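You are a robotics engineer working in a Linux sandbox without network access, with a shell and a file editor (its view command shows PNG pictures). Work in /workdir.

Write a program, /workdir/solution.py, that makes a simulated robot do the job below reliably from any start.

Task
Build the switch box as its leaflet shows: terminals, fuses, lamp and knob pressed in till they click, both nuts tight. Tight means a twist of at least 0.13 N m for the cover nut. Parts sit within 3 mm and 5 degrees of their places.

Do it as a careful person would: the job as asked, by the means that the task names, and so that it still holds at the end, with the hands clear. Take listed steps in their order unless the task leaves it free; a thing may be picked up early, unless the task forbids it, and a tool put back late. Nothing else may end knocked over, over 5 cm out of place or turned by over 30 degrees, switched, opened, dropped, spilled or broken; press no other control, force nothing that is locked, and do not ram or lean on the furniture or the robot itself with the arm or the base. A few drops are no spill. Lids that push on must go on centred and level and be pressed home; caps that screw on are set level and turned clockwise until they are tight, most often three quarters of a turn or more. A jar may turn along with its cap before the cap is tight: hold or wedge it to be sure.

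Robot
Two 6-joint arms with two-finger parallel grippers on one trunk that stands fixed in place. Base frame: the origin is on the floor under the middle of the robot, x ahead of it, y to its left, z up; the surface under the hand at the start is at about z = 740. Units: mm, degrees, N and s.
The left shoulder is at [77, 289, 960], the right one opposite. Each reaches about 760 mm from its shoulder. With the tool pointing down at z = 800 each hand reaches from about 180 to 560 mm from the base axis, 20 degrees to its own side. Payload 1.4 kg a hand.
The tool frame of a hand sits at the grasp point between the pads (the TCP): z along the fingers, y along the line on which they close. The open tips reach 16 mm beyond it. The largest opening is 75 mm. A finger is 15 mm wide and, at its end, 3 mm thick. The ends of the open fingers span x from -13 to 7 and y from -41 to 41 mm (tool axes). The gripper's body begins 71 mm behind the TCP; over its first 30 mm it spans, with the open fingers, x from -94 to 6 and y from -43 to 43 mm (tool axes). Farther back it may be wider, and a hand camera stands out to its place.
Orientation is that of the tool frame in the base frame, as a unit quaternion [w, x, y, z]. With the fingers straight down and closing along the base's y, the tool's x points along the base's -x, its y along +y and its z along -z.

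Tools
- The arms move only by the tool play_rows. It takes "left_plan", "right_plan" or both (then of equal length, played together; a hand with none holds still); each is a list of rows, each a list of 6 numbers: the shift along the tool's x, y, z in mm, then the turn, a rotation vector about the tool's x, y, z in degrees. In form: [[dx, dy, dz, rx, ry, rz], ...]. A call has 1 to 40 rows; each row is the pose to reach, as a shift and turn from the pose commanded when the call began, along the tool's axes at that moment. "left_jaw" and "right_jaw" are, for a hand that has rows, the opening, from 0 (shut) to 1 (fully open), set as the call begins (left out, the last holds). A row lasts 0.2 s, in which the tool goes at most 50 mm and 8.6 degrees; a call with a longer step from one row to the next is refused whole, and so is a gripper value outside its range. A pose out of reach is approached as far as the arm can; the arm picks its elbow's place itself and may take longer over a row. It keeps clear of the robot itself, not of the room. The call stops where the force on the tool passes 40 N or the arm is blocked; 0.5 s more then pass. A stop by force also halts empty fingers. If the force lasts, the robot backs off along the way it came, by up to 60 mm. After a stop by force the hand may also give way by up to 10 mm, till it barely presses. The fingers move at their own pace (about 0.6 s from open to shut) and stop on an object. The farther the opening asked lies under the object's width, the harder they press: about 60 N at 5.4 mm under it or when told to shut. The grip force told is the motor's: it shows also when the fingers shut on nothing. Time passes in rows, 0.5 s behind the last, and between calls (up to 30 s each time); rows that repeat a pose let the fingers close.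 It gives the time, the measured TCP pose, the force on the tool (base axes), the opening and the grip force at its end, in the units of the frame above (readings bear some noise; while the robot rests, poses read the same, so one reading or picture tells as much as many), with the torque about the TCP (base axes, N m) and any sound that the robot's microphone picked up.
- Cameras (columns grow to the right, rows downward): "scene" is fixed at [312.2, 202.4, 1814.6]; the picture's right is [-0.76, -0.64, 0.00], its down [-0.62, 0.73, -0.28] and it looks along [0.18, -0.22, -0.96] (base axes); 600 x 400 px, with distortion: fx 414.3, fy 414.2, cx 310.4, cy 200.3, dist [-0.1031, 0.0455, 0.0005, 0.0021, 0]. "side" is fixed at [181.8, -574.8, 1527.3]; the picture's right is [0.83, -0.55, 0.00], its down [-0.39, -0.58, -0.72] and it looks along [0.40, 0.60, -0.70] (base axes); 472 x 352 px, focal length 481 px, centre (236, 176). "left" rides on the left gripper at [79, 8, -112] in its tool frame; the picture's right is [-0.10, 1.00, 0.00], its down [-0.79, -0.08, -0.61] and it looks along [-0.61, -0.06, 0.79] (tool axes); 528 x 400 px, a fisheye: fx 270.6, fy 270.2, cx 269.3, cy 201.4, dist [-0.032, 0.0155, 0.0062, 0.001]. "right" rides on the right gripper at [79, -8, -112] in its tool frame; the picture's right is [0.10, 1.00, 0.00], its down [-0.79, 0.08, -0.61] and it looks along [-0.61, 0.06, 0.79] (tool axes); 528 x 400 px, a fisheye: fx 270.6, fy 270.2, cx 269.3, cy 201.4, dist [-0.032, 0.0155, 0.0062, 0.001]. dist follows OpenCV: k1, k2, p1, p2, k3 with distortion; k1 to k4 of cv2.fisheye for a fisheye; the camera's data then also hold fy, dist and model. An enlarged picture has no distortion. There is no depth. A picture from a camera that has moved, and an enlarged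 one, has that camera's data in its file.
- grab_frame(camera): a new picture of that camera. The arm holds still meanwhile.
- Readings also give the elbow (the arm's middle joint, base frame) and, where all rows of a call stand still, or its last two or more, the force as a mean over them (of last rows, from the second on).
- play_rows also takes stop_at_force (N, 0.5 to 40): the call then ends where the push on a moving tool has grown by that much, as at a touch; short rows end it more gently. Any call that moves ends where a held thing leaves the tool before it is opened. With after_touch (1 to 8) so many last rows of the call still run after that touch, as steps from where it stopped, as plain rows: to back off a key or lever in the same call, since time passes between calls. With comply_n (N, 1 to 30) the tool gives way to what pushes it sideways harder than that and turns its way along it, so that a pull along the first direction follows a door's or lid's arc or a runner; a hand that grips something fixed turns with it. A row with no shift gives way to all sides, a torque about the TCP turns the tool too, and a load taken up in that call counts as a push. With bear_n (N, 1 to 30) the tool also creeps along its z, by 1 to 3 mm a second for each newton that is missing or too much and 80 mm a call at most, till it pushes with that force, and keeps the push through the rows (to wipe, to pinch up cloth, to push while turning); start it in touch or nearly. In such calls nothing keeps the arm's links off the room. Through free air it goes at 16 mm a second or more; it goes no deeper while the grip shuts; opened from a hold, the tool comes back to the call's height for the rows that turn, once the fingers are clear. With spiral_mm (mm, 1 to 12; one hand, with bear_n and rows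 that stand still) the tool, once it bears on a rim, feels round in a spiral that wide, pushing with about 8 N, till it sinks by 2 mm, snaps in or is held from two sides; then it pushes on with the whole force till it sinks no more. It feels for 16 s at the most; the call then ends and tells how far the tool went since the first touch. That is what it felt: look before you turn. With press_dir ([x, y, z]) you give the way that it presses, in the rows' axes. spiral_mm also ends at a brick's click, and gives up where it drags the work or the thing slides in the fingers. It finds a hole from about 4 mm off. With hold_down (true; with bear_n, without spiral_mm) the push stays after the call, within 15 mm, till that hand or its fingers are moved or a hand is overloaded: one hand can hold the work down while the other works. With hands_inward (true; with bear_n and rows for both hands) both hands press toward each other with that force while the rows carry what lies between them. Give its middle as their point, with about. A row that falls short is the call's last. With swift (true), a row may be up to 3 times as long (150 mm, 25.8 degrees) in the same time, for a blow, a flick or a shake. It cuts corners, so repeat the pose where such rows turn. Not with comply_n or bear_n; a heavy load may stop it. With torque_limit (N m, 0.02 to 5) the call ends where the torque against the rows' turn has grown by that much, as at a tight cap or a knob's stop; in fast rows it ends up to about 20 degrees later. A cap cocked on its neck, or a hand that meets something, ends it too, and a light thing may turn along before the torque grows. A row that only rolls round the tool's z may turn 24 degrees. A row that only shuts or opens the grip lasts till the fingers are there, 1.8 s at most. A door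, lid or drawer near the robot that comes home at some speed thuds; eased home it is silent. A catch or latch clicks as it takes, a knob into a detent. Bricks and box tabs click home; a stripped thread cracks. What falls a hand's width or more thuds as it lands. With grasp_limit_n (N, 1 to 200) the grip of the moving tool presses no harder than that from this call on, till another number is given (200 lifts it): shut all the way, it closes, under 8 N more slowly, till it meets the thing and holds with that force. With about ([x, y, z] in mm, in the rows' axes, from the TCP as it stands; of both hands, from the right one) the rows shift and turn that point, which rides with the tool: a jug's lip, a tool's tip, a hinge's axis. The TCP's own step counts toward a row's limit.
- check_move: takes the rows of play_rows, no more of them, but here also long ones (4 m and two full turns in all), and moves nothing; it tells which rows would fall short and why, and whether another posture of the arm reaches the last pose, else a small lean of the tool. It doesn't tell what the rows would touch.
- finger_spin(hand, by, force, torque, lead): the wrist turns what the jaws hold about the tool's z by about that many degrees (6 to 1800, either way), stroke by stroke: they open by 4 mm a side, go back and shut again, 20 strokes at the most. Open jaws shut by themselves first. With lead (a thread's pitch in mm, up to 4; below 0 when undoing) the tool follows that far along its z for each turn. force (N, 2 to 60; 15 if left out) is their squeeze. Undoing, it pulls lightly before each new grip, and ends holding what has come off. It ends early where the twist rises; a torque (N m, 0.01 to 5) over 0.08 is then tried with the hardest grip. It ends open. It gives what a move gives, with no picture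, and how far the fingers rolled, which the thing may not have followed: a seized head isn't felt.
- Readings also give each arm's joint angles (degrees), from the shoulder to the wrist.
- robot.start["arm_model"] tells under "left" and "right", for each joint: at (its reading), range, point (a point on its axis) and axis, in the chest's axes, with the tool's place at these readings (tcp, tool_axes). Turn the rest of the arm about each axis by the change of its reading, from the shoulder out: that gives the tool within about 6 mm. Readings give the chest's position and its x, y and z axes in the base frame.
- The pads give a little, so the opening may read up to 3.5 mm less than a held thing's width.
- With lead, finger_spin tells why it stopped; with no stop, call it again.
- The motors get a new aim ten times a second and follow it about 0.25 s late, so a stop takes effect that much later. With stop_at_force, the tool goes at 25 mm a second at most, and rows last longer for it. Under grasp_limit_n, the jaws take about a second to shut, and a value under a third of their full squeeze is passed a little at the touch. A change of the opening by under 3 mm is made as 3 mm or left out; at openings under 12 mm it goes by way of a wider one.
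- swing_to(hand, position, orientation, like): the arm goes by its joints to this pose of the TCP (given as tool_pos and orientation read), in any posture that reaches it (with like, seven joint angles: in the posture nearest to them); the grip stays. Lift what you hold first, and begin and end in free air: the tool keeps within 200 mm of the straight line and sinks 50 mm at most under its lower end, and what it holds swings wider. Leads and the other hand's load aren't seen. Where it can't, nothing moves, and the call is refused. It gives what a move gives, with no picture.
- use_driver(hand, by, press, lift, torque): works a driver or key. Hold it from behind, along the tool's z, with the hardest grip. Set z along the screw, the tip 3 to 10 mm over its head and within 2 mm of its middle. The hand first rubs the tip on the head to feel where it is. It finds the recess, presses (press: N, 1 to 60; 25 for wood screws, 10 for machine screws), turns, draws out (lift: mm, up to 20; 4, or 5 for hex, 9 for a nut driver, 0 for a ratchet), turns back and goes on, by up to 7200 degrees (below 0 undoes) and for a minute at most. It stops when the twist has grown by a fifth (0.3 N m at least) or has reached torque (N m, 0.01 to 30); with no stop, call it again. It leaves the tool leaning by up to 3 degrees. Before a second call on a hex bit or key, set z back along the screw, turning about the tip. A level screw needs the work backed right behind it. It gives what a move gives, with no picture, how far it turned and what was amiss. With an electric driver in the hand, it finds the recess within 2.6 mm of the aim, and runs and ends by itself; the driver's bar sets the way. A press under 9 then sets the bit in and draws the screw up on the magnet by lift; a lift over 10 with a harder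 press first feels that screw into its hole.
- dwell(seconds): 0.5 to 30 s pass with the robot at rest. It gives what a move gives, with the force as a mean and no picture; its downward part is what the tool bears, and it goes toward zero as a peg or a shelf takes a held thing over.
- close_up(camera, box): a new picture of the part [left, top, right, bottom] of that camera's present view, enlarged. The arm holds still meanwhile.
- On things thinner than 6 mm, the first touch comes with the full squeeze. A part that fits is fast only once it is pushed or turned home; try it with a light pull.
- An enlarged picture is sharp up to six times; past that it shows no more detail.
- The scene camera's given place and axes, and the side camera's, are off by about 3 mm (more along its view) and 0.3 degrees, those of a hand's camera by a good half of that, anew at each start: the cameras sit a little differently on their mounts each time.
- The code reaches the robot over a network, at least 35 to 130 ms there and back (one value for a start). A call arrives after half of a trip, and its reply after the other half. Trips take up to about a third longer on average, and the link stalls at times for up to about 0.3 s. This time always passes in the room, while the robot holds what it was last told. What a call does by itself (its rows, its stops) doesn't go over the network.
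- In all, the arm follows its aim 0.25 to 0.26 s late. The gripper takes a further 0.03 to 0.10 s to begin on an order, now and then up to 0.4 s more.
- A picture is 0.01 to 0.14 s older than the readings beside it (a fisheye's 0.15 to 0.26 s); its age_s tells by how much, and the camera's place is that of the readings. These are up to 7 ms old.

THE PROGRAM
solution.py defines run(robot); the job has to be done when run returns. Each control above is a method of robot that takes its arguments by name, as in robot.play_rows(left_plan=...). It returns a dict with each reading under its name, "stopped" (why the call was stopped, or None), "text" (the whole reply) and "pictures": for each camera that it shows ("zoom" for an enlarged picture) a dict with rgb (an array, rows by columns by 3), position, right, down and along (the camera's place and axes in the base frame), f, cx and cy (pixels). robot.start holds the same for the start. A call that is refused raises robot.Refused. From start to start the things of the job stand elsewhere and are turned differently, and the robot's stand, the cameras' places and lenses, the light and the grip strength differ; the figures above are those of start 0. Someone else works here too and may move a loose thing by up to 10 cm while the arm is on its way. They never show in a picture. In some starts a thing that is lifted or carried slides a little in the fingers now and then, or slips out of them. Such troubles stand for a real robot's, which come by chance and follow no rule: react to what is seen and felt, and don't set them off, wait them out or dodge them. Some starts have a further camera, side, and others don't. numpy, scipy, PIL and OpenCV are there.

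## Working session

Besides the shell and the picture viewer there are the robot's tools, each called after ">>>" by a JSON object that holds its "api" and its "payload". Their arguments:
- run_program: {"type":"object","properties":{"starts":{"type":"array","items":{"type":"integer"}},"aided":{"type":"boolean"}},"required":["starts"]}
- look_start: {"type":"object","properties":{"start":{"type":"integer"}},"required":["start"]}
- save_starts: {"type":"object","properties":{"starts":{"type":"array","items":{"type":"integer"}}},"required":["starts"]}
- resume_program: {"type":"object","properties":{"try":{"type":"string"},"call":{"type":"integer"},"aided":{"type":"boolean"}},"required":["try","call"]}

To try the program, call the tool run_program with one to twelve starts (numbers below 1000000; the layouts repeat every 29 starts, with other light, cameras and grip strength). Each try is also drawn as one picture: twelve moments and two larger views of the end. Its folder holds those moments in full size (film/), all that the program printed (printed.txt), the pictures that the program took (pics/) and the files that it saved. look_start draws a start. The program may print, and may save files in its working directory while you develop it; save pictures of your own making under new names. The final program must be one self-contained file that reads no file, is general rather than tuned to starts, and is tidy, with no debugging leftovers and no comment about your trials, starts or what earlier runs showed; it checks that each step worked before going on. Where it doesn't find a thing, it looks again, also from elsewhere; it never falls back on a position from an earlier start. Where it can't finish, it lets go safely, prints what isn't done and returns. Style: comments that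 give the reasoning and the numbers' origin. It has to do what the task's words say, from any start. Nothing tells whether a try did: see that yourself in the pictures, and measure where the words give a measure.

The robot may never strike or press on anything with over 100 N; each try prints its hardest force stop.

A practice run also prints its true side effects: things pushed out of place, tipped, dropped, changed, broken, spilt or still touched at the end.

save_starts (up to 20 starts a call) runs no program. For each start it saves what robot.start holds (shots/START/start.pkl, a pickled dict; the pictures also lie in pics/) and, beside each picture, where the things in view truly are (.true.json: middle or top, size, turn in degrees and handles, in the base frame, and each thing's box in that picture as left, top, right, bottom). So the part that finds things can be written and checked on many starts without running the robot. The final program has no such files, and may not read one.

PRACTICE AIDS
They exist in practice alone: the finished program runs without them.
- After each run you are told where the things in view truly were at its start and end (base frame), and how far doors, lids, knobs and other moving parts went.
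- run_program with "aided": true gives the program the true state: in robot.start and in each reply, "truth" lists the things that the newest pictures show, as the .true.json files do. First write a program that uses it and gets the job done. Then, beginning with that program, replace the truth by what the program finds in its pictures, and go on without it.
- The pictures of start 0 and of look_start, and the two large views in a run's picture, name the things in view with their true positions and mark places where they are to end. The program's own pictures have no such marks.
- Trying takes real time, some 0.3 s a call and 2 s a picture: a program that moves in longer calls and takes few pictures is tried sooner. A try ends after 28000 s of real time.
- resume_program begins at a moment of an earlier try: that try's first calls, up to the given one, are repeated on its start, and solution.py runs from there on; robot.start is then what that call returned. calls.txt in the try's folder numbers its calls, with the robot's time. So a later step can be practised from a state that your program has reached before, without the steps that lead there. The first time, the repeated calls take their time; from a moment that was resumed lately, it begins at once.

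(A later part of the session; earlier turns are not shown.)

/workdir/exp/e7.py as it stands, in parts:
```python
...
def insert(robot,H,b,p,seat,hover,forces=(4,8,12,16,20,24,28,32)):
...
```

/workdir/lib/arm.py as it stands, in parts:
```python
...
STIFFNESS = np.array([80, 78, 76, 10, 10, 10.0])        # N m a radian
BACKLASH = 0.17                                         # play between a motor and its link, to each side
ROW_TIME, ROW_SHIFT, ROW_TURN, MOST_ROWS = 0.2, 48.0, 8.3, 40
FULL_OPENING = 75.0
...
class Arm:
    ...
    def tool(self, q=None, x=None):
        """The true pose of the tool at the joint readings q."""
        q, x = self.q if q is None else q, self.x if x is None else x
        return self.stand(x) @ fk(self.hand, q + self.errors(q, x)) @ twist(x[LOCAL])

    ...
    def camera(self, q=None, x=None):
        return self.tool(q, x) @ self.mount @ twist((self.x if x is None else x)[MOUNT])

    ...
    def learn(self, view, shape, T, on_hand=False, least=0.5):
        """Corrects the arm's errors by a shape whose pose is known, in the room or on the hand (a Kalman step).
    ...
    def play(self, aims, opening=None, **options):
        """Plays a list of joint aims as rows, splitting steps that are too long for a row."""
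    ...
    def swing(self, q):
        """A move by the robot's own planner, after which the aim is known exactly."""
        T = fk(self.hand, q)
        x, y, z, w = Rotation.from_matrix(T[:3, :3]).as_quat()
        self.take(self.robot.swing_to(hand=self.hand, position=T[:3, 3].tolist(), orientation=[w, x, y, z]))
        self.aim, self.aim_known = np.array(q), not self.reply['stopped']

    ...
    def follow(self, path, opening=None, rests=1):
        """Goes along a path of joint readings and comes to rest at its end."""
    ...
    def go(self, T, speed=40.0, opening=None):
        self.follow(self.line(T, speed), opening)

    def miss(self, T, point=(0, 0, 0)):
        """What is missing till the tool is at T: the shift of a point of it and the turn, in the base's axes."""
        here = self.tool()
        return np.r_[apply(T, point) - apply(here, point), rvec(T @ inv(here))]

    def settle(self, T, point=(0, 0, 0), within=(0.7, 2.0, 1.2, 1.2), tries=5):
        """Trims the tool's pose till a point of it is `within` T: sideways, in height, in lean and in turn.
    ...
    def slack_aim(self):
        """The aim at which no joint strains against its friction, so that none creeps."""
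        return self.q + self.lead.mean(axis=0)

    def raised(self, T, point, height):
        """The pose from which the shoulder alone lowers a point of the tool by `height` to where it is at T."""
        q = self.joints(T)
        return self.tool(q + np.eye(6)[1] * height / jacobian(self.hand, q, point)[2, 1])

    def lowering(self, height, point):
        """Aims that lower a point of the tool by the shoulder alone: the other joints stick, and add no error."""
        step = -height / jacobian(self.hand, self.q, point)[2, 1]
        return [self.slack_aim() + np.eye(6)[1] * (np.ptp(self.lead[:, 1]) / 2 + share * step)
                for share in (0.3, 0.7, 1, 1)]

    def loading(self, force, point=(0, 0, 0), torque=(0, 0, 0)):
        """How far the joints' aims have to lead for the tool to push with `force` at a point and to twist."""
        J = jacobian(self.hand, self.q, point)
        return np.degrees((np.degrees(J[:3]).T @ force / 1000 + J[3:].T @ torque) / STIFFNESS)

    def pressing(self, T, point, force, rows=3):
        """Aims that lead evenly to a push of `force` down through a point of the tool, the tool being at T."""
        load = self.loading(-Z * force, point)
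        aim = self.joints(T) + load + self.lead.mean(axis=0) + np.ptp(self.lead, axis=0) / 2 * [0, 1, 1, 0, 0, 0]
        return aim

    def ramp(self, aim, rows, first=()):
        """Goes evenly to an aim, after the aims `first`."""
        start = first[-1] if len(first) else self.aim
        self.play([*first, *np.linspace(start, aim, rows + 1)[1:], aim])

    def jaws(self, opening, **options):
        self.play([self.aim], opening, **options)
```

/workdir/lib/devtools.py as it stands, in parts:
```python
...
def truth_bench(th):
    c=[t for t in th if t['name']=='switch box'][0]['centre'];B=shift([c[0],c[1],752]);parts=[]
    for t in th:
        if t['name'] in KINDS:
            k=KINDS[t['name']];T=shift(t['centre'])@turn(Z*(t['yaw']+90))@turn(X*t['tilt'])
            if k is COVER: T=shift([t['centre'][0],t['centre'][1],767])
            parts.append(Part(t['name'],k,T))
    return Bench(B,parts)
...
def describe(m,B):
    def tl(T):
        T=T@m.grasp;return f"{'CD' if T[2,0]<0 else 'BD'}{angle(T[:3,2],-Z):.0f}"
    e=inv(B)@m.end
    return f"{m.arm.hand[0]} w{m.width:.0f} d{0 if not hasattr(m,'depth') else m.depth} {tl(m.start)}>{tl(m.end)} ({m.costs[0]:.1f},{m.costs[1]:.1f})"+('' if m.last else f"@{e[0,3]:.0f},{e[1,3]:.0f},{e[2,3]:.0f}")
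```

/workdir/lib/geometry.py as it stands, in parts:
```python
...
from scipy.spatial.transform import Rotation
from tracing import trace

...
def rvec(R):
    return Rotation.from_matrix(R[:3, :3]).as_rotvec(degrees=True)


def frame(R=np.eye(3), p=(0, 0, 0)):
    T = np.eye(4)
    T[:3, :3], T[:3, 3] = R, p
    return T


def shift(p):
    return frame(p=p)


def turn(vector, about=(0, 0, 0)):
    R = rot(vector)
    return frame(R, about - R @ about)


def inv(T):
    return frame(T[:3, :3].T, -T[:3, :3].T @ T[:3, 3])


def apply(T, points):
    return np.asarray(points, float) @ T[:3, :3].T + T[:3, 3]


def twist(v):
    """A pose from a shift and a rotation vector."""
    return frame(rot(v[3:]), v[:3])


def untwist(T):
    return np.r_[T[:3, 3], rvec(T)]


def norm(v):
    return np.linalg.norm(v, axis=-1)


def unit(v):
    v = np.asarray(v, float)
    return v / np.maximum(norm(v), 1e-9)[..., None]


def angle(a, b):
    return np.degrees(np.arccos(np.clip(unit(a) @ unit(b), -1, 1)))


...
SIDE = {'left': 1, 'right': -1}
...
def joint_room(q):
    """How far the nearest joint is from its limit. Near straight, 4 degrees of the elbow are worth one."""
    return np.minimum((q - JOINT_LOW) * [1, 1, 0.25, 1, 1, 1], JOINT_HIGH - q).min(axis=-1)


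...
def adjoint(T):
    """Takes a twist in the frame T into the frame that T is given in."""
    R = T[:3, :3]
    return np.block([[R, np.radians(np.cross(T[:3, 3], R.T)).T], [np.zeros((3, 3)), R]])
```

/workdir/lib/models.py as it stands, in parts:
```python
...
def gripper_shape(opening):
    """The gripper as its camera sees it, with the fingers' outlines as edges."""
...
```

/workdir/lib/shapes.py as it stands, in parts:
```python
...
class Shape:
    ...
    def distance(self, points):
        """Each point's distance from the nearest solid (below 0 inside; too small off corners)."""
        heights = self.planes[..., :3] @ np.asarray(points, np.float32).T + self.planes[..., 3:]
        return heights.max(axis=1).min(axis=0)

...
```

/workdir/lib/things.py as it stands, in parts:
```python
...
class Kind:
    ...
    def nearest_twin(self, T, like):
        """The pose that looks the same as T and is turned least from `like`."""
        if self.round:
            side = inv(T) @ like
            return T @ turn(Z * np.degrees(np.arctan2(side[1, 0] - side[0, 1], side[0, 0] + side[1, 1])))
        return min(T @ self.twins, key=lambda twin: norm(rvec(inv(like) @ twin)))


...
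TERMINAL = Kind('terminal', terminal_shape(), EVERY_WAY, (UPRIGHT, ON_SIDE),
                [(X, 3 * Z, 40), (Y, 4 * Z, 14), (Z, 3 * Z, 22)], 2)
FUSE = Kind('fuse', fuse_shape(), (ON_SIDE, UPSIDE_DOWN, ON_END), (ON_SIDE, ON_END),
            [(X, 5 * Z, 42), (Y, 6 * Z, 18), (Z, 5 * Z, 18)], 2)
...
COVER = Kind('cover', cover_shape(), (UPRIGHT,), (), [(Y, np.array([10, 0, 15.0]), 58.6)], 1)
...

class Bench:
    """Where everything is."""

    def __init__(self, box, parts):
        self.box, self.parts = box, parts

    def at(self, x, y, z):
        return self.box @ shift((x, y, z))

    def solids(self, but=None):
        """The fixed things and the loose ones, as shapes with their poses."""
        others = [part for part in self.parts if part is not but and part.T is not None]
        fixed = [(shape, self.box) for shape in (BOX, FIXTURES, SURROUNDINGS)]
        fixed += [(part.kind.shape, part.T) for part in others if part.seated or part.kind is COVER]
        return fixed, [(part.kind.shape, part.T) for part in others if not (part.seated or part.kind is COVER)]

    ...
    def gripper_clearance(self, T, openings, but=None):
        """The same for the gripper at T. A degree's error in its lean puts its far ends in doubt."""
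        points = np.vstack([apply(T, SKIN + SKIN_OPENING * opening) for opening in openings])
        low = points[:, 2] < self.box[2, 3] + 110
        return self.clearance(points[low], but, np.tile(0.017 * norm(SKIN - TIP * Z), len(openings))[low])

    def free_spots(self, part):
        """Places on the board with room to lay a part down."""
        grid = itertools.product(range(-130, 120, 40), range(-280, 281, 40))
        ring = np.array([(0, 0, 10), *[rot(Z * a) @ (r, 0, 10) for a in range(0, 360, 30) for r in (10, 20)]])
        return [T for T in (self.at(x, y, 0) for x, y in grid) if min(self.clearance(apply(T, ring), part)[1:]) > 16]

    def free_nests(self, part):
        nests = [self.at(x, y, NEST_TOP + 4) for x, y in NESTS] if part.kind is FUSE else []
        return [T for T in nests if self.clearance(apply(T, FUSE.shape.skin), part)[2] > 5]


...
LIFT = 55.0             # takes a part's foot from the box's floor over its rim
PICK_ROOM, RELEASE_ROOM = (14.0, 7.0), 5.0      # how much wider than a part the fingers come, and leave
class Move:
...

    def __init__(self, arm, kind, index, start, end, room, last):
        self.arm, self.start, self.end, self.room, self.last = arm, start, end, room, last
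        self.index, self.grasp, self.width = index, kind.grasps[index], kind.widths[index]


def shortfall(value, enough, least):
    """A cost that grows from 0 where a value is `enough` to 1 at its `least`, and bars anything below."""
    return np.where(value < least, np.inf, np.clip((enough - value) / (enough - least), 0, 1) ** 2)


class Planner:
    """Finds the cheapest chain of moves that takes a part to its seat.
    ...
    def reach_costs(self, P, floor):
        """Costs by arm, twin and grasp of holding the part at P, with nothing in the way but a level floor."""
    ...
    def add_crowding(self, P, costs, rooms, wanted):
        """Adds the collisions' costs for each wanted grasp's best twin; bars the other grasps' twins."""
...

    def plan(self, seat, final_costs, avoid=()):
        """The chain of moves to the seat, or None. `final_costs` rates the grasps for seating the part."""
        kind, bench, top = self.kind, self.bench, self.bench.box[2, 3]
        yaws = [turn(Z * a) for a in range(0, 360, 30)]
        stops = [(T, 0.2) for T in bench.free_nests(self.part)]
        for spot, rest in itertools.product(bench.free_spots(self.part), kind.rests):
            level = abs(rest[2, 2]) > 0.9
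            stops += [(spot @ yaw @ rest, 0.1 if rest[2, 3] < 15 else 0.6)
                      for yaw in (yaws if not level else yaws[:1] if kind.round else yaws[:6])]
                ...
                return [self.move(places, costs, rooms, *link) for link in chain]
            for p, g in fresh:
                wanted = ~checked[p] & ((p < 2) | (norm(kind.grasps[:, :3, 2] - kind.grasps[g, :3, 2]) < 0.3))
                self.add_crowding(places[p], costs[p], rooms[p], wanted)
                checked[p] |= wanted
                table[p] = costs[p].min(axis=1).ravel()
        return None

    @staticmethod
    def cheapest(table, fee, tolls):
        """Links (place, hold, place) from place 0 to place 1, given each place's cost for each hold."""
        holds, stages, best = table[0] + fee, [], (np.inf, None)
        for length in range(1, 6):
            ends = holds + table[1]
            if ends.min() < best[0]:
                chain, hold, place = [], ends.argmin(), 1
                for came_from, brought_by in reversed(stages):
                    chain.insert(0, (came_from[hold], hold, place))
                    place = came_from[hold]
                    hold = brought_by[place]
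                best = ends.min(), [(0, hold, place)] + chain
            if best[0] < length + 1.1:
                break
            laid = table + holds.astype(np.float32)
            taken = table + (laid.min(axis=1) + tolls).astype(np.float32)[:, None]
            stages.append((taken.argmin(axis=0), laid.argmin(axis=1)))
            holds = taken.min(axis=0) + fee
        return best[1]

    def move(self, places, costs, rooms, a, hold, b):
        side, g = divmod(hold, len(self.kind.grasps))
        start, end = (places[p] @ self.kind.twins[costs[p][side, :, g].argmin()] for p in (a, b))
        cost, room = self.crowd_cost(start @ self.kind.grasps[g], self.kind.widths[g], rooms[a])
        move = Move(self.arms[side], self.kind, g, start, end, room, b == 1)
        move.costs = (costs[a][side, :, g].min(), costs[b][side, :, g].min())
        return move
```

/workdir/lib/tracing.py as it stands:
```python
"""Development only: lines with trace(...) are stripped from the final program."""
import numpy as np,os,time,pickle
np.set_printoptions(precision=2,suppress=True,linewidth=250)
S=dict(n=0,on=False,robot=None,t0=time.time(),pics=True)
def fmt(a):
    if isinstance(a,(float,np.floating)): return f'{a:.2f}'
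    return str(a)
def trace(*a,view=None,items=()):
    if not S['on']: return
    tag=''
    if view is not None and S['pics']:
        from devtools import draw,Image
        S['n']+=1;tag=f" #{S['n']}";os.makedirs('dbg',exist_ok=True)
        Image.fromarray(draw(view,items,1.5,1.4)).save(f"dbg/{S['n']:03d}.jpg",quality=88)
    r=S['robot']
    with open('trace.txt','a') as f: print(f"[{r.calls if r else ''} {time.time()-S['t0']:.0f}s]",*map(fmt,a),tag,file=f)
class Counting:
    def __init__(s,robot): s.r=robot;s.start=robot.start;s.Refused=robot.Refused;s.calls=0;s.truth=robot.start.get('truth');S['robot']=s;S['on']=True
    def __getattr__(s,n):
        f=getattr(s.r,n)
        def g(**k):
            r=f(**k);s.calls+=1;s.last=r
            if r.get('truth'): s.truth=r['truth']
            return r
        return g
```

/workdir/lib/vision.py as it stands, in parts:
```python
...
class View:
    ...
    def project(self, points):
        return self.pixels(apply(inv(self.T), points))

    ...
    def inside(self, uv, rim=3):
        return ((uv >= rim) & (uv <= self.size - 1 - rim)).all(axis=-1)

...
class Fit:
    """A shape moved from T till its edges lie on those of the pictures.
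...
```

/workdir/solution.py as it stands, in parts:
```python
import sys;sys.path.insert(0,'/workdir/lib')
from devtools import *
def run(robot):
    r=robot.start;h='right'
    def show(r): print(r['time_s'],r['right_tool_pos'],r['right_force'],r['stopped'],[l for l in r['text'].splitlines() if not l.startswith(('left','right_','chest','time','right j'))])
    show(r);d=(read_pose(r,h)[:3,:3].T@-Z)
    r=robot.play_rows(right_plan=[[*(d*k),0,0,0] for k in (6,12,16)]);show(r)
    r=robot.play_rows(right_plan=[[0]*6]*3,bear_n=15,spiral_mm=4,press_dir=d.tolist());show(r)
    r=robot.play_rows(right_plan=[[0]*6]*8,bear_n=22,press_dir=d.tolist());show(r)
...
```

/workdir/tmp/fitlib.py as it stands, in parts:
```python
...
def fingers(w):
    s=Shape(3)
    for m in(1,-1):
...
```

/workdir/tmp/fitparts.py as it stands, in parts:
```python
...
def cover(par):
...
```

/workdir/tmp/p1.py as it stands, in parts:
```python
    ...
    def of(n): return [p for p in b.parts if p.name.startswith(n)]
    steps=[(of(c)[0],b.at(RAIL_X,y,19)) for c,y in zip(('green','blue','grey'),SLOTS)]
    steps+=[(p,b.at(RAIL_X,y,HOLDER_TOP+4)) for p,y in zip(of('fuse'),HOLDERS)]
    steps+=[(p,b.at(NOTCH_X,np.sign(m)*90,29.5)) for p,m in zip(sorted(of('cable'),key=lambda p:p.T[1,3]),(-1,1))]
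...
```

```bash
cd /workdir && cat > lib/hands.py <<'E'
from things import *

# ----------------------------------------------------------------------------------------------------
# What the hands do
# ----------------------------------------------------------------------------------------------------

PARKED = np.array([35, 0, 100, 80, 0, 0.0])     # the left arm's joints beside the board, out of the cameras' way
PADS = (TIP - 5) * Z                            # about where the pads hold a part
GAP = 3.5                                       # the height over its first touch at which a part is lined up


class Mishap(Exception):
    """A step did not go as meant; the bench has to be looked at anew."""


def pointing(p, yaw=0.0, lean=0.0):
    """A tool pose: fingers down, then leaning away from the robot and turned about the vertical."""
    return frame(rot(Z * yaw) @ rot(-Y * lean) @ DOWN, p)


def spread_in(T, deviations):
    """The covariance, in a part's frame, of a twist with these deviations in the frame T (given in the part's)."""
    return adjoint(T) @ np.diag(np.square(deviations)) @ adjoint(T).T


class Hand:
    """An arm at the bench, and the part that it holds."""

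    def __init__(self, arm, bench):
        self.arm, self.bench = arm, bench
        self.part, self.grip, self.width = None, None, 0      # the part, its pose in the tool's frame, its width

    # Going about

    def clearance(self, T, opening):
        gaps = self.bench.gripper_clearance(T, [opening], self.part)
        if self.part:
            gaps += self.bench.clearance(apply(T @ self.grip, self.part.kind.shape.skin), self.part)
        return min(gaps)

    def travel(self, q, opening=None):
        """Goes to the joints q through free air, the shoulder raising the arm on the way as far as is needed."""
        arm = self.arm
        if not arm.aim_known:
            arm.swing(arm.q)
        wide = max(arm.opening, opening or 0)
        enough = min(20, *(self.clearance(arm.tool(end), wide) - 1 for end in (arm.q, q)))
        for bump in (0, 3, 6, 10, 15, 22, 30):
            n = int(max((np.abs(q - arm.q) / [3.5, 3.5, 3.5, 5, 5, 6]).max(), bump / 1.5)) + 2
            share = (1 - np.cos(np.pi * np.arange(1, n + 1) / n)) / 2
            path = arm.q + np.outer(share, q - arm.q) - np.outer(np.sin(np.pi * share) ** 0.6 * bump, np.eye(6)[1])
            path[-1] = q
            if all(self.clearance(arm.tool(step), wide) > enough for step in path):
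                break
        arm.follow(path, opening)

    def park(self):
        q = PARKED * [SIDE[self.arm.hand], 1, 1, 1, 1, 1]
        if np.abs(self.arm.q - q).max() > 8:
            self.travel(q)

    # Looking

    def look(self, points, but=None, margin=0):
        """A picture of these points in which the hand's load and all things but one count as screens."""
        view = self.arm.look(points, margin)
        view.screens += [(part.kind.shape, part.T, 1.0) for part in self.bench.parts
                         if part is not but and part is not self.part and part.T is not None
                         and view.inside(view.project(part.T[:3, 3]), -150 - 10 * part.kind.radius)]
        if self.part and self.part is not but:
            view.screens.append((self.part.kind.shape, self.arm.tool() @ self.grip, 2.5))
        return view

    def sight(self, spot, shape=BOX, cone=27.0):
        """Learns where the tool truly is from the fixed edges that show within a cone round a spot."""
        arm, bench = self.arm, self.bench
        eye, points = arm.camera()[:3, 3], apply(bench.box, shape.points)
        for wider in (0, 12):
            near = np.vstack([points[angle(points - eye, spot - eye) < cone + wider], spot])
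            view = self.look(near, margin=50)
            found = arm.learn(view, shape, bench.box)
            if bench.cover.seated:
                view.screens = [screen for screen in view.screens if screen[0] is not COVER.shape]
                found |= arm.learn(view, COVER.shape, bench.cover.T)
            if found:
                return view
        raise Mishap('the %s hand does not find the box' % arm.hand)

    def calibrate(self):
        """Learns the arm's errors from its own fingers and from views of the box in very different postures."""
        arm, middle = self.arm, apply(self.bench.box, 30 * Z)
        poses = []
        for yaw, lean, far in itertools.product(range(-120, 121, 20), range(-10, 51, 10), (230, 280)):
            T = pointing((0, 0, 0), yaw, lean)
            T = shift(middle - apply(T @ arm.mount, unit((0, -0.3, 1)) * far)) @ T
            if joint_room(ik(arm.hand, T)) > 4 and T[2, 3] > middle[2] + 85 and T[0, 3] < middle[0] + 40:
                poses.append(T)
        joints = ik(arm.hand, np.array(poses))
        apart, found = 1000 - np.abs(joints[:, 3:] - [40, 0, 0]).sum(axis=1), 0
        for _ in range(9):
            k = apart.argmax()
            apart = np.minimum(apart, norm((joints - joints[k]) * [2, 2, 1, 1, 1.5, 0.5]))
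            self.travel(arm.joints(poses[k]), FULL_OPENING)
            if not found:
                view = arm.look(apply(arm.tool(), [(0, y, z) for y in (-55, 55) for z in (-15, 20)]))
                view.screens = []
                arm.learn(view, gripper_shape(arm.opening), np.eye(4), on_hand=True)
            view = self.look(apply(self.bench.box, BOX.corners), margin=0 if found else 150)
            found += arm.learn(view, BOX, self.bench.box)
            if found == 5:
                return True
        return found > 1

    def refit(self, part, T, deviations=(5, 5, 1.5, 0.7, 0.7, 6)):
        """Fits a part that should lie near T to a new picture."""
        shape = part.kind.shape
        view = self.look(apply(T, shape.corners), part, 30)
        view.screens += [(BOX, self.bench.box, 0.5), (FIXTURES, self.bench.box, 0.3)]
        spread = spread_in(frame(T[:3, :3].T), deviations)
        starts = [T] + (search(view, shape, T, 60, (-8, 0, 8), 3) if deviations[0] > 2 else [])
        fit = max((Fit([view], shape, start, spread, prior=T) for start in starts), key=lambda f: f.found)
        trace('refit', part.name, fit.count, fit.found, fit.strain, fit.T[:3, 3], (fit.T - T)[:3, 3], rvec(fit.T @ inv(T)), view=view, items=[(shape, fit.T)])
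        return fit

    def check_grip(self):
        """Measures how the part sits in the fingers. The pads square it; it can shift only in their plane."""
        arm, shape = self.arm, self.part.kind.shape
        if abs(arm.opening + 1 - self.width) > 3:
            raise Mishap('the %s is not in the fingers' % self.part.name)
        T = arm.tool() @ self.grip
        view = self.look(apply(T, shape.corners), self.part, 30)
        view.screens[1:] = []
        spread = spread_in(inv(self.grip) @ shift(PADS), (2.5, 0.5, 2.5, 1, 5, 1))
        fits = [Fit([view], shape, start, spread, prior=T) for start in [T] + search(view, shape, T, 30, (0,), 2)]
        fit = max(fits, key=lambda f: f.found - 0.005 * f.strain)
        trace('grip', self.part.name, arm.opening, fit.count, fit.found, fit.strain, untwist(shift(-PADS) @ inv(arm.tool()) @ fit.T @ inv(self.grip) @ shift(PADS)), view=view, items=[(shape, fit.T)])
        self.grip = inv(arm.tool()) @ fit.T

    # Taking and leaving

    def pick(self, part, move):
        arm = self.arm
        self.travel(arm.joints(shift(Z * LIFT) @ move.start @ move.grasp), move.width + move.room)
        fit = self.refit(part, move.start)
        T = part.kind.nearest_twin(fit.T, move.start) @ move.grasp
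        above = shift(Z * (apply(fit.T, part.kind.shape.corners)[:, 2].max() - apply(T, TIP * Z)[2] + 7)) @ T
        arm.go(above)
        arm.settle(above, TIP * Z, (1.5, 4, 2, 2), 3)
        arm.go(T, 25)
        arm.settle(T, TIP * Z, (1.8, 1.3, 2.5, 2.5), 2)
        trace('at grasp', arm.miss(T, TIP * Z))
        # The pads centre and square the part; what the tool misses in their plane stays.
        off = untwist(shift(-PADS) @ inv(arm.tool()) @ T @ shift(PADS)) * [1, 0, 1, 0, 1, 0]
        self.grip = shift(PADS) @ twist(off) @ shift(-PADS) @ inv(move.grasp)
        arm.jaws(0)
        trace('shut', arm.opening, arm.squeeze)
        self.part, self.width, part.T = part, move.width, None
        arm.go(shift(Z * LIFT) @ T, 50)
        self.check_grip()

    def release(self, room):
        """Takes the strain off the arm, opens the fingers and draws them straight up."""
        arm = self.arm
        arm.ramp(arm.slack_aim(), int(np.abs(arm.aim - arm.q).max() / 5) + 1)
        arm.jaws(self.width + room)
        self.part.T, self.part = arm.tool() @ self.grip, None
        arm.go(shift(Z * LIFT) @ arm.tool(), 50)

    def lay(self, move):
        """Lays the part down to take it anew."""
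        arm, part = self.arm, self.part
        T = move.end @ inv(self.grip)
        foot = apply(inv(T), move.end[:3, 3] - Z * 10)
        self.travel(arm.joints(shift(Z * LIFT) @ T))
        self.check_grip()
        T = move.end @ inv(self.grip)
        if move.nested:
            self.sight(move.end[:3, 3], FIXTURES)
        above = arm.raised(T, foot, 5) if not move.nested else shift(Z * 14) @ T
        arm.go(above)
        arm.settle(above, foot, (1.2, 2, 2, 2) if move.nested else (5, 2.5, 2, 5), 3)
        if move.nested:
            arm.go(shift(-Z * 2) @ T, 20)
        else:
            arm.play(arm.lowering(2.5 - arm.miss(T, foot)[2], foot))
        trace('laid', arm.miss(T, foot), arm.force)
        self.release(PICK_ROOM[0])
        part.T = move.end

    # Seating

    def line_up(self, seat, end, aside):
        """Brings the part over its seat and down to the first touch. Returns the tool's pose when it is home."""
        arm = self.arm
        for fine in (False, True):
            self.sight(end[:3, 3])
            if fine:
                self.check_grip()
            foot = apply(self.grip, (0, 0, self.part.kind.shape.low[2]))
            home = shift(aside) @ end @ inv(self.grip)
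            above = arm.raised(shift(Z * seat.entry) @ home, foot, GAP)
            if norm(arm.miss(above, foot)[:3]) > 6:
                arm.go(above)
        arm.settle(above, foot, seat.within, 6)
        arm.play(arm.lowering(GAP + 2.5 - arm.miss(above, foot)[2], foot))
        trace('landed', arm.miss(home, foot), arm.force)
        return home, foot

    def seat(self, seat, end):
        """Puts the part on its seat and presses it home."""
        arm = self.arm
        self.travel(arm.joints(shift(Z * LIFT) @ end @ inv(self.grip)))
        for aside in [(0, 0, 0), (0, 0, 0), (1.3, 0, 0), (-1.3, 0, 0), (0, 1.3, 0), (0, -1.3, 0)]:
            home, foot = self.line_up(seat, end, aside)
            arm.sounds.clear()
            arm.go(shift(Z * seat.entry / 3) @ home, 20)
            trace('in', arm.miss(home, foot), arm.force)
            for force in seat.forces:
                arm.ramp(arm.pressing(home, foot, force), 3)
                height = FLEX * force - arm.miss(home, foot)[2]
                trace('press', force, height, arm.miss(home, foot), arm.force, arm.sounds)
                if arm.sounds or height > seat.entry - 2.5:
                    break
            if arm.sounds or height < 2.5:
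                return True
            arm.ramp(arm.slack_aim(), 3)
            arm.go(shift(Z * (seat.entry + GAP)) @ home, 25)
        return False
E
python3 - <<'E'
p='/workdir/lib/arm.py';s=open(p).read()
s=s.replace('''    def pressing(self, T, point, force, rows=3):
        """Aims that lead evenly to a push of `force` down through a point of the tool, the tool being at T."""
        load = self.loading(-Z * force, point)
        aim = self.joints(T) + load + self.lead.mean(axis=0) + np.ptp(self.lead, axis=0) / 2 * [0, 1, 1, 0, 0, 0]
        return aim

    def ramp(self, aim, rows, first=()):
        """Goes evenly to an aim, after the aims `first`."""
        start = first[-1] if len(first) else self.aim
        self.play([*first, *np.linspace(start, aim, rows + 1)[1:], aim])
''','''    def pressing(self, T, point, force):
        """The aim at which the tool, being at T, pushes down through one of its points with `force`."""
        friction = self.lead.mean(axis=0) + np.ptp(self.lead, axis=0) / 2 * [0, 1, 0, 0, 0, 0]
        return self.joints(T) + self.loading(-Z * force, point) + friction

    def ramp(self, aim, rows):
        self.play([*np.linspace(self.aim, aim, rows + 1)[1:], aim])
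''')
s=s.replace("BACKLASH = 0.17 ","FLEX = 0.13                                             # mm that the tool seems to sink for each N it pushes\nBACKLASH = 0.17 ")
open(p,'w').write(s)
p='/workdir/lib/things.py';s=open(p).read()
s=s.replace('''        self.box, self.parts = box, parts
''','''        self.box, self.parts = box, parts
        self.cover = next(part for part in parts if part.kind is COVER)
''')
s=s.replace('''class Bench:''','''class Seat:
    """Where a part belongs, in the box's frame. It first touches `entry` mm higher, and is pressed with `forces`."""

    def __init__(self, name, p, entry, forces, within=(0.6, 2.0, 1.2, 1.2)):
        self.name, self.p, self.entry, self.forces, self.within = name, np.array(p), entry, forces, within


class Bench:''')
a=s.index('    def free_spots');b=s.index('    def free_nests')
s=s[:a]+'''    def free_spots(self, part, count=12):
        """Places on the board with room to lay a part down, well apart; roomy ones near the robot come first."""
        ring = np.array([(0, 0, 10), *[rot(Z * a) @ (r, 0, 10) for a in range(0, 360, 30) for r in (12, 25)]])
        grid = np.array(list(itertools.product(range(-130, 120, 20), range(-290, 291, 20), [0])))
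        points = apply(self.box, (grid[:, None] + ring).reshape(-1, 3))
        room = np.full(len(points), 40.0)
        for shape, T in sum(self.solids(part), []):
            local = apply(inv(T), points)
            near = ((local > shape.low - 40) & (local < shape.high + 40)).all(axis=1)
            room[near] = np.minimum(room[near], shape.distance(local[near]))
        room = room.reshape(len(grid), -1).min(axis=1)
        worth, spots = np.where(room > 10, 100 + room - 0.15 * grid[:, 0], 0), []
        while len(spots) < count and worth.max() > 0:
            spots.append(grid[worth.argmax()])
            worth[norm(grid - spots[-1]) < 65] = 0
        return [self.at(*spot) for spot in spots]

'''+s[b:]
s=s.replace('''    def __init__(self, arm, kind, index, start, end, room, last):
        self.arm, self.start, self.end, self.room, self.last = arm, start, end, room, last
''','''    def __init__(self, arm, kind, index, start, end, room, last, nested):
        self.arm, self.start, self.end, self.room, self.last, self.nested = arm, start, end, room, last, nested
''')
a=s.index('    def plan(self');b=s.index('    @staticmethod')
s=s[:a]+'''    def stops(self):
        """The poses in which the part can be laid down on the way, each with a toll for how shaky it is."""
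        yaws = [turn(Z * a) for a in range(0, 360, 30)]
        stops = [(T, 0.2) for T in self.bench.free_nests(self.part)]
        for spot, rest in itertools.product(self.bench.free_spots(self.part), self.kind.rests):
            level = abs(rest[2, 2]) > 0.9
            stops += [(spot @ yaw @ rest, 0.1 if rest[2, 3] < 15 else 0.6)
                      for yaw in (yaws if not level else yaws[:1] if self.kind.round else yaws[:6])]
        return stops

    def plan(self, seat, final_costs, avoid=()):
        """The chain of moves to the seat, or None. `final_costs` rates the grasps for seating the part."""
        kind, top = self.kind, self.bench.box[2, 3]
        places, tolls, rooms = [self.part.T, seat], [np.inf, np.inf], [PICK_ROOM, (RELEASE_ROOM,)]
        costs = [self.reach_costs(self.part.T, top - BOARD), self.reach_costs(seat, top) + final_costs]
        for arm, index in avoid:
            like = (norm(kind.grasps[:, :3, 2] - kind.grasps[index, :3, 2]) < 0.2) & (kind.widths == kind.widths[index])
            costs[0][self.arms.index(arm), :, like] += 1.5
        checked = np.zeros((2, len(kind.grasps)), bool)
        cost, chain = self.search(places, tolls, rooms, costs, checked)
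        if cost > 2.3:          # two moves cost at least that
            for T, toll in self.stops():
                places.append(T), tolls.append(toll), rooms.append(PICK_ROOM[:1]), costs.append(self.reach_costs(T, top))
            checked = np.pad(checked, ((0, len(places) - 2), (0, 0)))
            cost, chain = self.search(places, tolls, rooms, costs, checked)
        return chain and [self.move(places, costs, rooms, *link) for link in chain]

    def search(self, places, tolls, rooms, costs, checked):
        """The cheapest chain whose collisions have all been looked into, and its cost."""
        grasps = self.kind.grasps
        table = np.array([c.min(axis=1).ravel() for c in costs])
        fee = np.tile(1 + 0.25 * shortfall(self.kind.depths, 9, 0), len(self.arms))
        while True:
            cost, chain = self.cheapest(table, fee, np.array(tolls))
            fresh = [(p, h % len(grasps)) for a, h, b in chain or () for p in (a, b) if not checked[p, h % len(grasps)]]
            if not fresh:
                return cost, chain
            for p, g in fresh:
                wanted = ~checked[p] & (norm(grasps[:, :3, 2] - grasps[g, :3, 2]) < 0.2)
                self.add_crowding(places[p], costs[p], rooms[p], wanted)
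                checked[p] |= wanted
                table[p] = costs[p].min(axis=1).ravel()

'''+s[b:]
s=s.replace("        return best[1]\n","        return best\n")
s=s.replace("start, end, room, b == 1)","start, end, room, b == 1,\n                    b > 1 and self.kind is FUSE and end[2, 2] > 0.9)")
open(p,'w').write(s)
E
cd /workdir && sed -i 's/b.at(RAIL_X,y,19)/b.at(RAIL_X,y,18.6)/; s/HOLDER_TOP+4/23.5/' tmp/p1.py && python3 tmp/p1.py 5 2 14
```

```text
import 1.549788475036621 [632, 656, 1152, 288, 288, 37, 245] 2000
start 5 -30.0
   green te 4.0s r w40 d4.0 BD0>BD0 (0.0,0.0)@-130,-150,7 | r w40 d1.5 BD35>CD55 (0.0,0.0)@-130,-150,14 | r w40 d4.0 CD35>CD35 (0.0,0.2)
   blue ter 0.9s r w40 d7.0 BD15>BD15 (0.0,1.5)
   grey ter 1.8s r w40 d1.5 CD35>CD35 (0.1,0.1)@-130,-170,7 | r w40 d1.5 BD35>CD55 (0.0,0.0)@-130,-170,14 | l w40 d4.0 CD35>CD35 (0.0,1.0)
   fuse car 2.1s r w42 d4.0 CD20>CD20 (0.1,0.0)@-130,-170,9 | r w42 d4.0 BD35>CD55 (0.0,0.7)
   fuse car 0.7s r w42 d1.5 CD25>CD25 (0.0,0.1)
   cable gr 0.2s r w13 d7.0 CD15>CD15 (0.0,0.0)
   cable gr 0.1s l w13 d7.0 CD15>CD15 (0.0,0.0)
   cover pa 0.1s l w59 d10.0 CD35>CD35 (0.0,0.1)
   cover nu 1.7s r w21 d7.0 BD0>BD0 (0.0,0.0)
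   cover nu 1.2s l w21 d4.0 BD20>BD20 (0.0,0.0)
   fluted k 2.8s r w27 d4.0 BD15>BD15 (0.0,0.1)
   pilot la 0.0s r w18 d4.0 BD0>BD0 (0.0,0.0)
start 2 -80.0
   green te 2.7s r w40 d1.5 CD50>BD40 (1.1,0.1)@-130,170,14 | r w40 d7.0 BD5>BD5 (0.1,0.1)
   blue ter 3.2s r w22 d1.5 BD0>BD0 (0.0,0.0)@-130,170,7 | l w40 d1.5 BD35>CD55 (0.0,0.0)@-130,-130,14 | l w40 d4.0 CD40>CD40 (0.0,0.8)
   grey ter 1.3s r w40 d1.5 CD50>BD40 (0.2,0.0)@-130,-130,14 | l w40 d4.0 CD35>CD35 (0.0,1.6)
   fuse car 2.2s r w42 d4.0 CD5>CD5 (0.0,0.0)@-90,-190,9 | r w42 d4.0 BD35>CD55 (0.0,0.7)
   fuse car 1.3s r w18 d4.0 CD25>CD25 (0.4,0.0)@-130,170,9 | l w42 d1.5 BD30>CD60 (0.2,1.3)
   cable gr 0.2s r w13 d7.0 CD32>CD15 (0.0,0.0)
   cable gr 0.1s l w13 d10.0 CD20>CD20 (0.0,0.0)
   cover pa 0.1s l w59 d10.0 CD45>CD45 (0.0,0.2)
   cover nu 1.1s r w21 d7.0 BD0>BD0 (0.0,0.0)
   cover nu 1.2s l w21 d4.0 CD25>CD25 (0.0,0.1)
   fluted k 2.5s r w27 d4.0 BD5>BD5 (0.0,0.0)
   pilot la 0.0s r w18 d4.0 BD0>BD0 (0.0,0.0)
start 14 120.0
   green te 3.7s l w40 d4.0 BD0>BD0 (0.0,0.0)@-130,-90,7 | l w40 d1.5 BD35>CD55 (0.0,0.0)@-130,-90,14 | l w40 d10.0 CD5>CD5 (0.0,0.0)
   blue ter 1.2s r w40 d1.5 BD35>CD55 (0.1,0.0)@-130,-90,14 | l w40 d7.0 CD5>CD5 (0.0,0.3)
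   grey ter 3.9s r w40 d4.0 CD6>BD5 (0.0,0.0)@-130,-290,7 | r w40 d1.5 BD35>CD55 (0.0,0.0)@-130,-90,14 | l w40 d7.0 CD10>CD10 (0.0,0.8)
   fuse car 0.3s l w18 d1.5 CD40>CD40 (0.1,0.1)
   fuse car 1.0s r w42 d1.5 CD45>BD45 (0.0,0.1)@35,-235,16 | r w18 d1.5 CD45>CD45 (0.1,0.4)
   cable gr 0.2s l w13 d10.0 CD35>CD35 (0.2,0.1)
   cable gr 0.2s l w13 d7.0 CD20>CD20 (0.0,0.0)
   cover pa 0.1s l w59 d10.0 CD25>CD25 (0.0,0.1)
   cover nu 1.3s l w21 d4.0 BD20>BD20 (0.0,0.0)
   cover nu 1.3s l w21 d7.0 BD0>BD0 (0.0,0.0)
   fluted k 3.5s l w27 d1.5 CD25>CD25 (0.0,0.1)
   pilot la 0.1s r w18 d1.5 CD30>CD30 (0.0,0.1)
```

```bash
cd /workdir && python3 - <<'E'
p='/workdir/lib/things.py';s=open(p).read()
s=s.replace("[(X, 3 * Z, 40), (Y, 4 * Z, 14), (Z, 3 * Z, 22)], 2)","[(X, 3 * Z, 40), (X, 8 * Z, 40), (Y, 4 * Z, 14), (Z, 3 * Z, 22)], 2)")
open(p,'w').write(s)
p='/workdir/lib/tracing.py';s=open(p).read()
s+='''
def checkpoint(obj,tag=''):
    """Saves the program's state, so that resume_program can go on from this call."""
    r=S['robot']
    if not S['on'] or r is None: return
    os.makedirs('ckpt',exist_ok=True)
    class P(pickle.Pickler):
        def persistent_id(s,o):
            if o is r: return 'robot'
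            if type(o).__name__=='Kind': return 'kind:'+o.name
            if isinstance(o,dict) and 'pictures' in o and 'text' in o: return 'reply'
    with open(f'ckpt/{r.calls:04d}.pkl','wb') as f: P(f).dump((obj,S['n']))
    trace('CKPT',r.calls,tag,'t=',getattr(r,'time',0))
def restore(robot,name,call):
    import things
    r=Counting(robot);r.calls=call
    class U(pickle.Unpickler):
        def persistent_load(s,i):
            if i=='robot': return r
            if i=='reply': return robot.start
            return getattr(things,i[5:].upper())
    obj,S['n']=U(open(f'/workdir/runs/{name}/ckpt/{call:04d}.pkl','rb')).load()
    return obj
'''
s=s.replace("if r.get('truth'): s.truth=r['truth']","if r.get('truth'): s.truth=r['truth']\n            s.time=r.get('time_s',getattr(s,'time',0))")
s=s.replace("self.calls=0","self.calls=0").replace("s.calls=0;s.truth","s.calls=0;s.time=0;s.truth")
open(p,'w').write(s)
p='/workdir/lib/geometry.py';s=open(p).read()
s=s.replace("from tracing import trace","from tracing import trace, checkpoint")
open(p,'w').write(s)
E
cat > exp/e8.py <<'E'
import sys;sys.path.insert(0,'/workdir/lib')
from devtools import *
from hands import *
from tracing import *
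def setup(robot):
    robot=Counting(robot);b=truth_bench(robot.start['truth'] if isinstance(robot.start['truth'],list) else robot.start['truth']['things'])
    H={h:Hand(Arm(robot,h),b) for h in SIDE}
    for h in H.values(): h.arm.swing(PARKED*[SIDE[h.arm.hand],1,1,1,1,1])
    return b,H
def final(k): return 0.5*(1+k.grasps[:,2,2])+np.where(np.abs(k.grasps[:,2,1])>.5,np.inf,0)
def bring(H,b,p,seat,fc=None):
    while True:
        pl=Planner(b,[h.arm for h in H.values()],p).plan(b.at(*seat.p),final(p.kind) if fc is None else fc);m=pl[0];h=H[m.arm.hand]
        for x in pl: x.depth=p.kind.depths[x.index]
        trace('PLAN',p.name,[describe(x,b.box) for x in pl])
        for o in H.values():
            if o is not h: o.park()
        h.pick(p,m)
        if m.last: return h,m
        h.lay(m)
def fit_in(H,b,p,seat):
    h,m=bring(H,b,p,seat);checkpoint((b,H,h,m),'held '+p.name)
    ok=h.seat(seat,m.end)
    h.release(RELEASE_ROOM+1);p.T=m.end
    h.sight(m.end[:3,3]);f=h.refit(p,m.end,(1,1,3,1,1,1));p.T=f.T;p.seated=True
    trace('SEATED',ok,p.name,untwist(inv(b.box)@f.T));checkpoint((b,H),'seated '+p.name)
def run(robot):
    b,H=setup(robot)
    for h in H.values(): trace('cal',h.calibrate(),h.arm.x);h.park()
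    checkpoint((b,H),'calibrated')
    def of(n): return sorted([p for p in b.parts if p.name.startswith(n)],key=lambda p:p.T[1,3])
    for p,m in zip(of('cable'),(-1,1)): fit_in(H,b,p,Seat('g',(NOTCH_X,m*90,29.5),25,(6,14)))
    fit_in(H,b,b.cover,Seat('c',(0,0,45),16,(4,10),(0.6,2,0.8,0.35)))
    fit_in(H,b,of('fluted')[0],Seat('k',(*SHAFT,54),9,(8,16,24,30)))
    fit_in(H,b,of('pilot')[0],Seat('l',(*LAMP_HOLE,45.2),16,(8,16,24,30)))
E
cp exp/e8.py solution.py
```

```text
(no output)
```

>>> {"api": "run_program", "payload": {"starts": [5], "aided": true}}

```text
start 5: the program crashed; ended at 256 s after 186 calls; force stops 0; side effects: none; picture: runs/014_start5/film.png
truly, at the start (base frame, mm): cable grommet middle [409.0, -7.0, 765.0], turned -76.0 degrees; cable grommet middle [440.0, 126.0, 765.0], turned 72.0 degrees; cover panel middle [606.0, 195.0, 776.0], turned -90.0 degrees; grey terminal middle [647.0, -292.0, 759.0], turned 33.0 degrees; blue terminal middle [421.0, -270.0, 766.0], turned -90.0 degrees; green terminal middle [448.0, -197.0, 759.0], turned 89.0 degrees; fuse carrier middle [559.0, -173.0, 761.0], turned -89.0 degrees; cover nut middle [407.0, 285.0, 759.0], turned -71.0 degrees; fuse carrier middle [556.0, -265.0, 768.0], turned -90.0 degrees; cover nut middle [343.0, -273.0, 747.0], turned -23.0 degrees; pilot lamp middle [556.0, -325.0, 768.0], turned 90.0 degrees; fluted knob middle [479.0, -266.0, 760.0], turned 68.0 degrees; switch box middle [521.0, -30.0, 781.0], turned -90.0 degrees; assembly board middle [521.0, -30.0, 752.0], turned -90.0 degrees
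truly, at the end (base frame, mm): cable grommet middle [491.0, -119.0, 781.0], turned -90.0 degrees; cable grommet middle [490.0, 61.0, 781.0], turned 90.0 degrees; cover panel middle [520.0, -29.0, 806.0], turned -90.0 degrees; grey terminal middle [647.0, -292.0, 759.0], turned 33.0 degrees; blue terminal middle [421.0, -270.0, 766.0], turned -90.0 degrees; green terminal middle [448.0, -197.0, 759.0], turned 90.0 degrees; fuse carrier middle [559.0, -173.0, 761.0], turned -93.0 degrees; cover nut middle [407.0, 285.0, 759.0], turned -71.0 degrees; fuse carrier middle [556.0, -265.0, 768.0], turned -90.0 degrees; cover nut middle [343.0, -273.0, 747.0], turned -23.0 degrees; pilot lamp middle [556.0, -325.0, 768.0], turned 90.0 degrees; fluted knob middle [479.0, -266.0, 760.0], turned 68.0 degrees; switch box middle [521.0, -29.0, 781.0], turned -90.0 degrees; assembly board middle [521.0, -30.0, 752.0], turned -90.0 degrees; switch box leaflet middle [816.0, -63.0, 873.0], turned -85.0 degrees
Traceback (most recent call last):
  File "solution.py", line 33, in run
    fit_in(H,b,b.cover,Seat('c',(0,0,45),16,(4,10),(0.6,2,0.8,0.35)))
    ~~~~~~^^^^^^^^^^^^^^^^^^^^^^^^^^^^^^^^^^^^^^^^^^^^^^^^^^^^^^^^^^^
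  File "solution.py", line 25, in fit_in
    h.sight(m.end[:3,3]);f=h.refit(p,m.end,(1,1,3,1,1,1));p.T=f.T;p.seated=True
    ~~~~~~~^^^^^^^^^^^^^
  File "/workdir/lib/hands.py", line 87, in sight
    raise Mishap('the %s hand does not find the box' % arm.hand)
hands.Mishap: the left hand does not find the box
```

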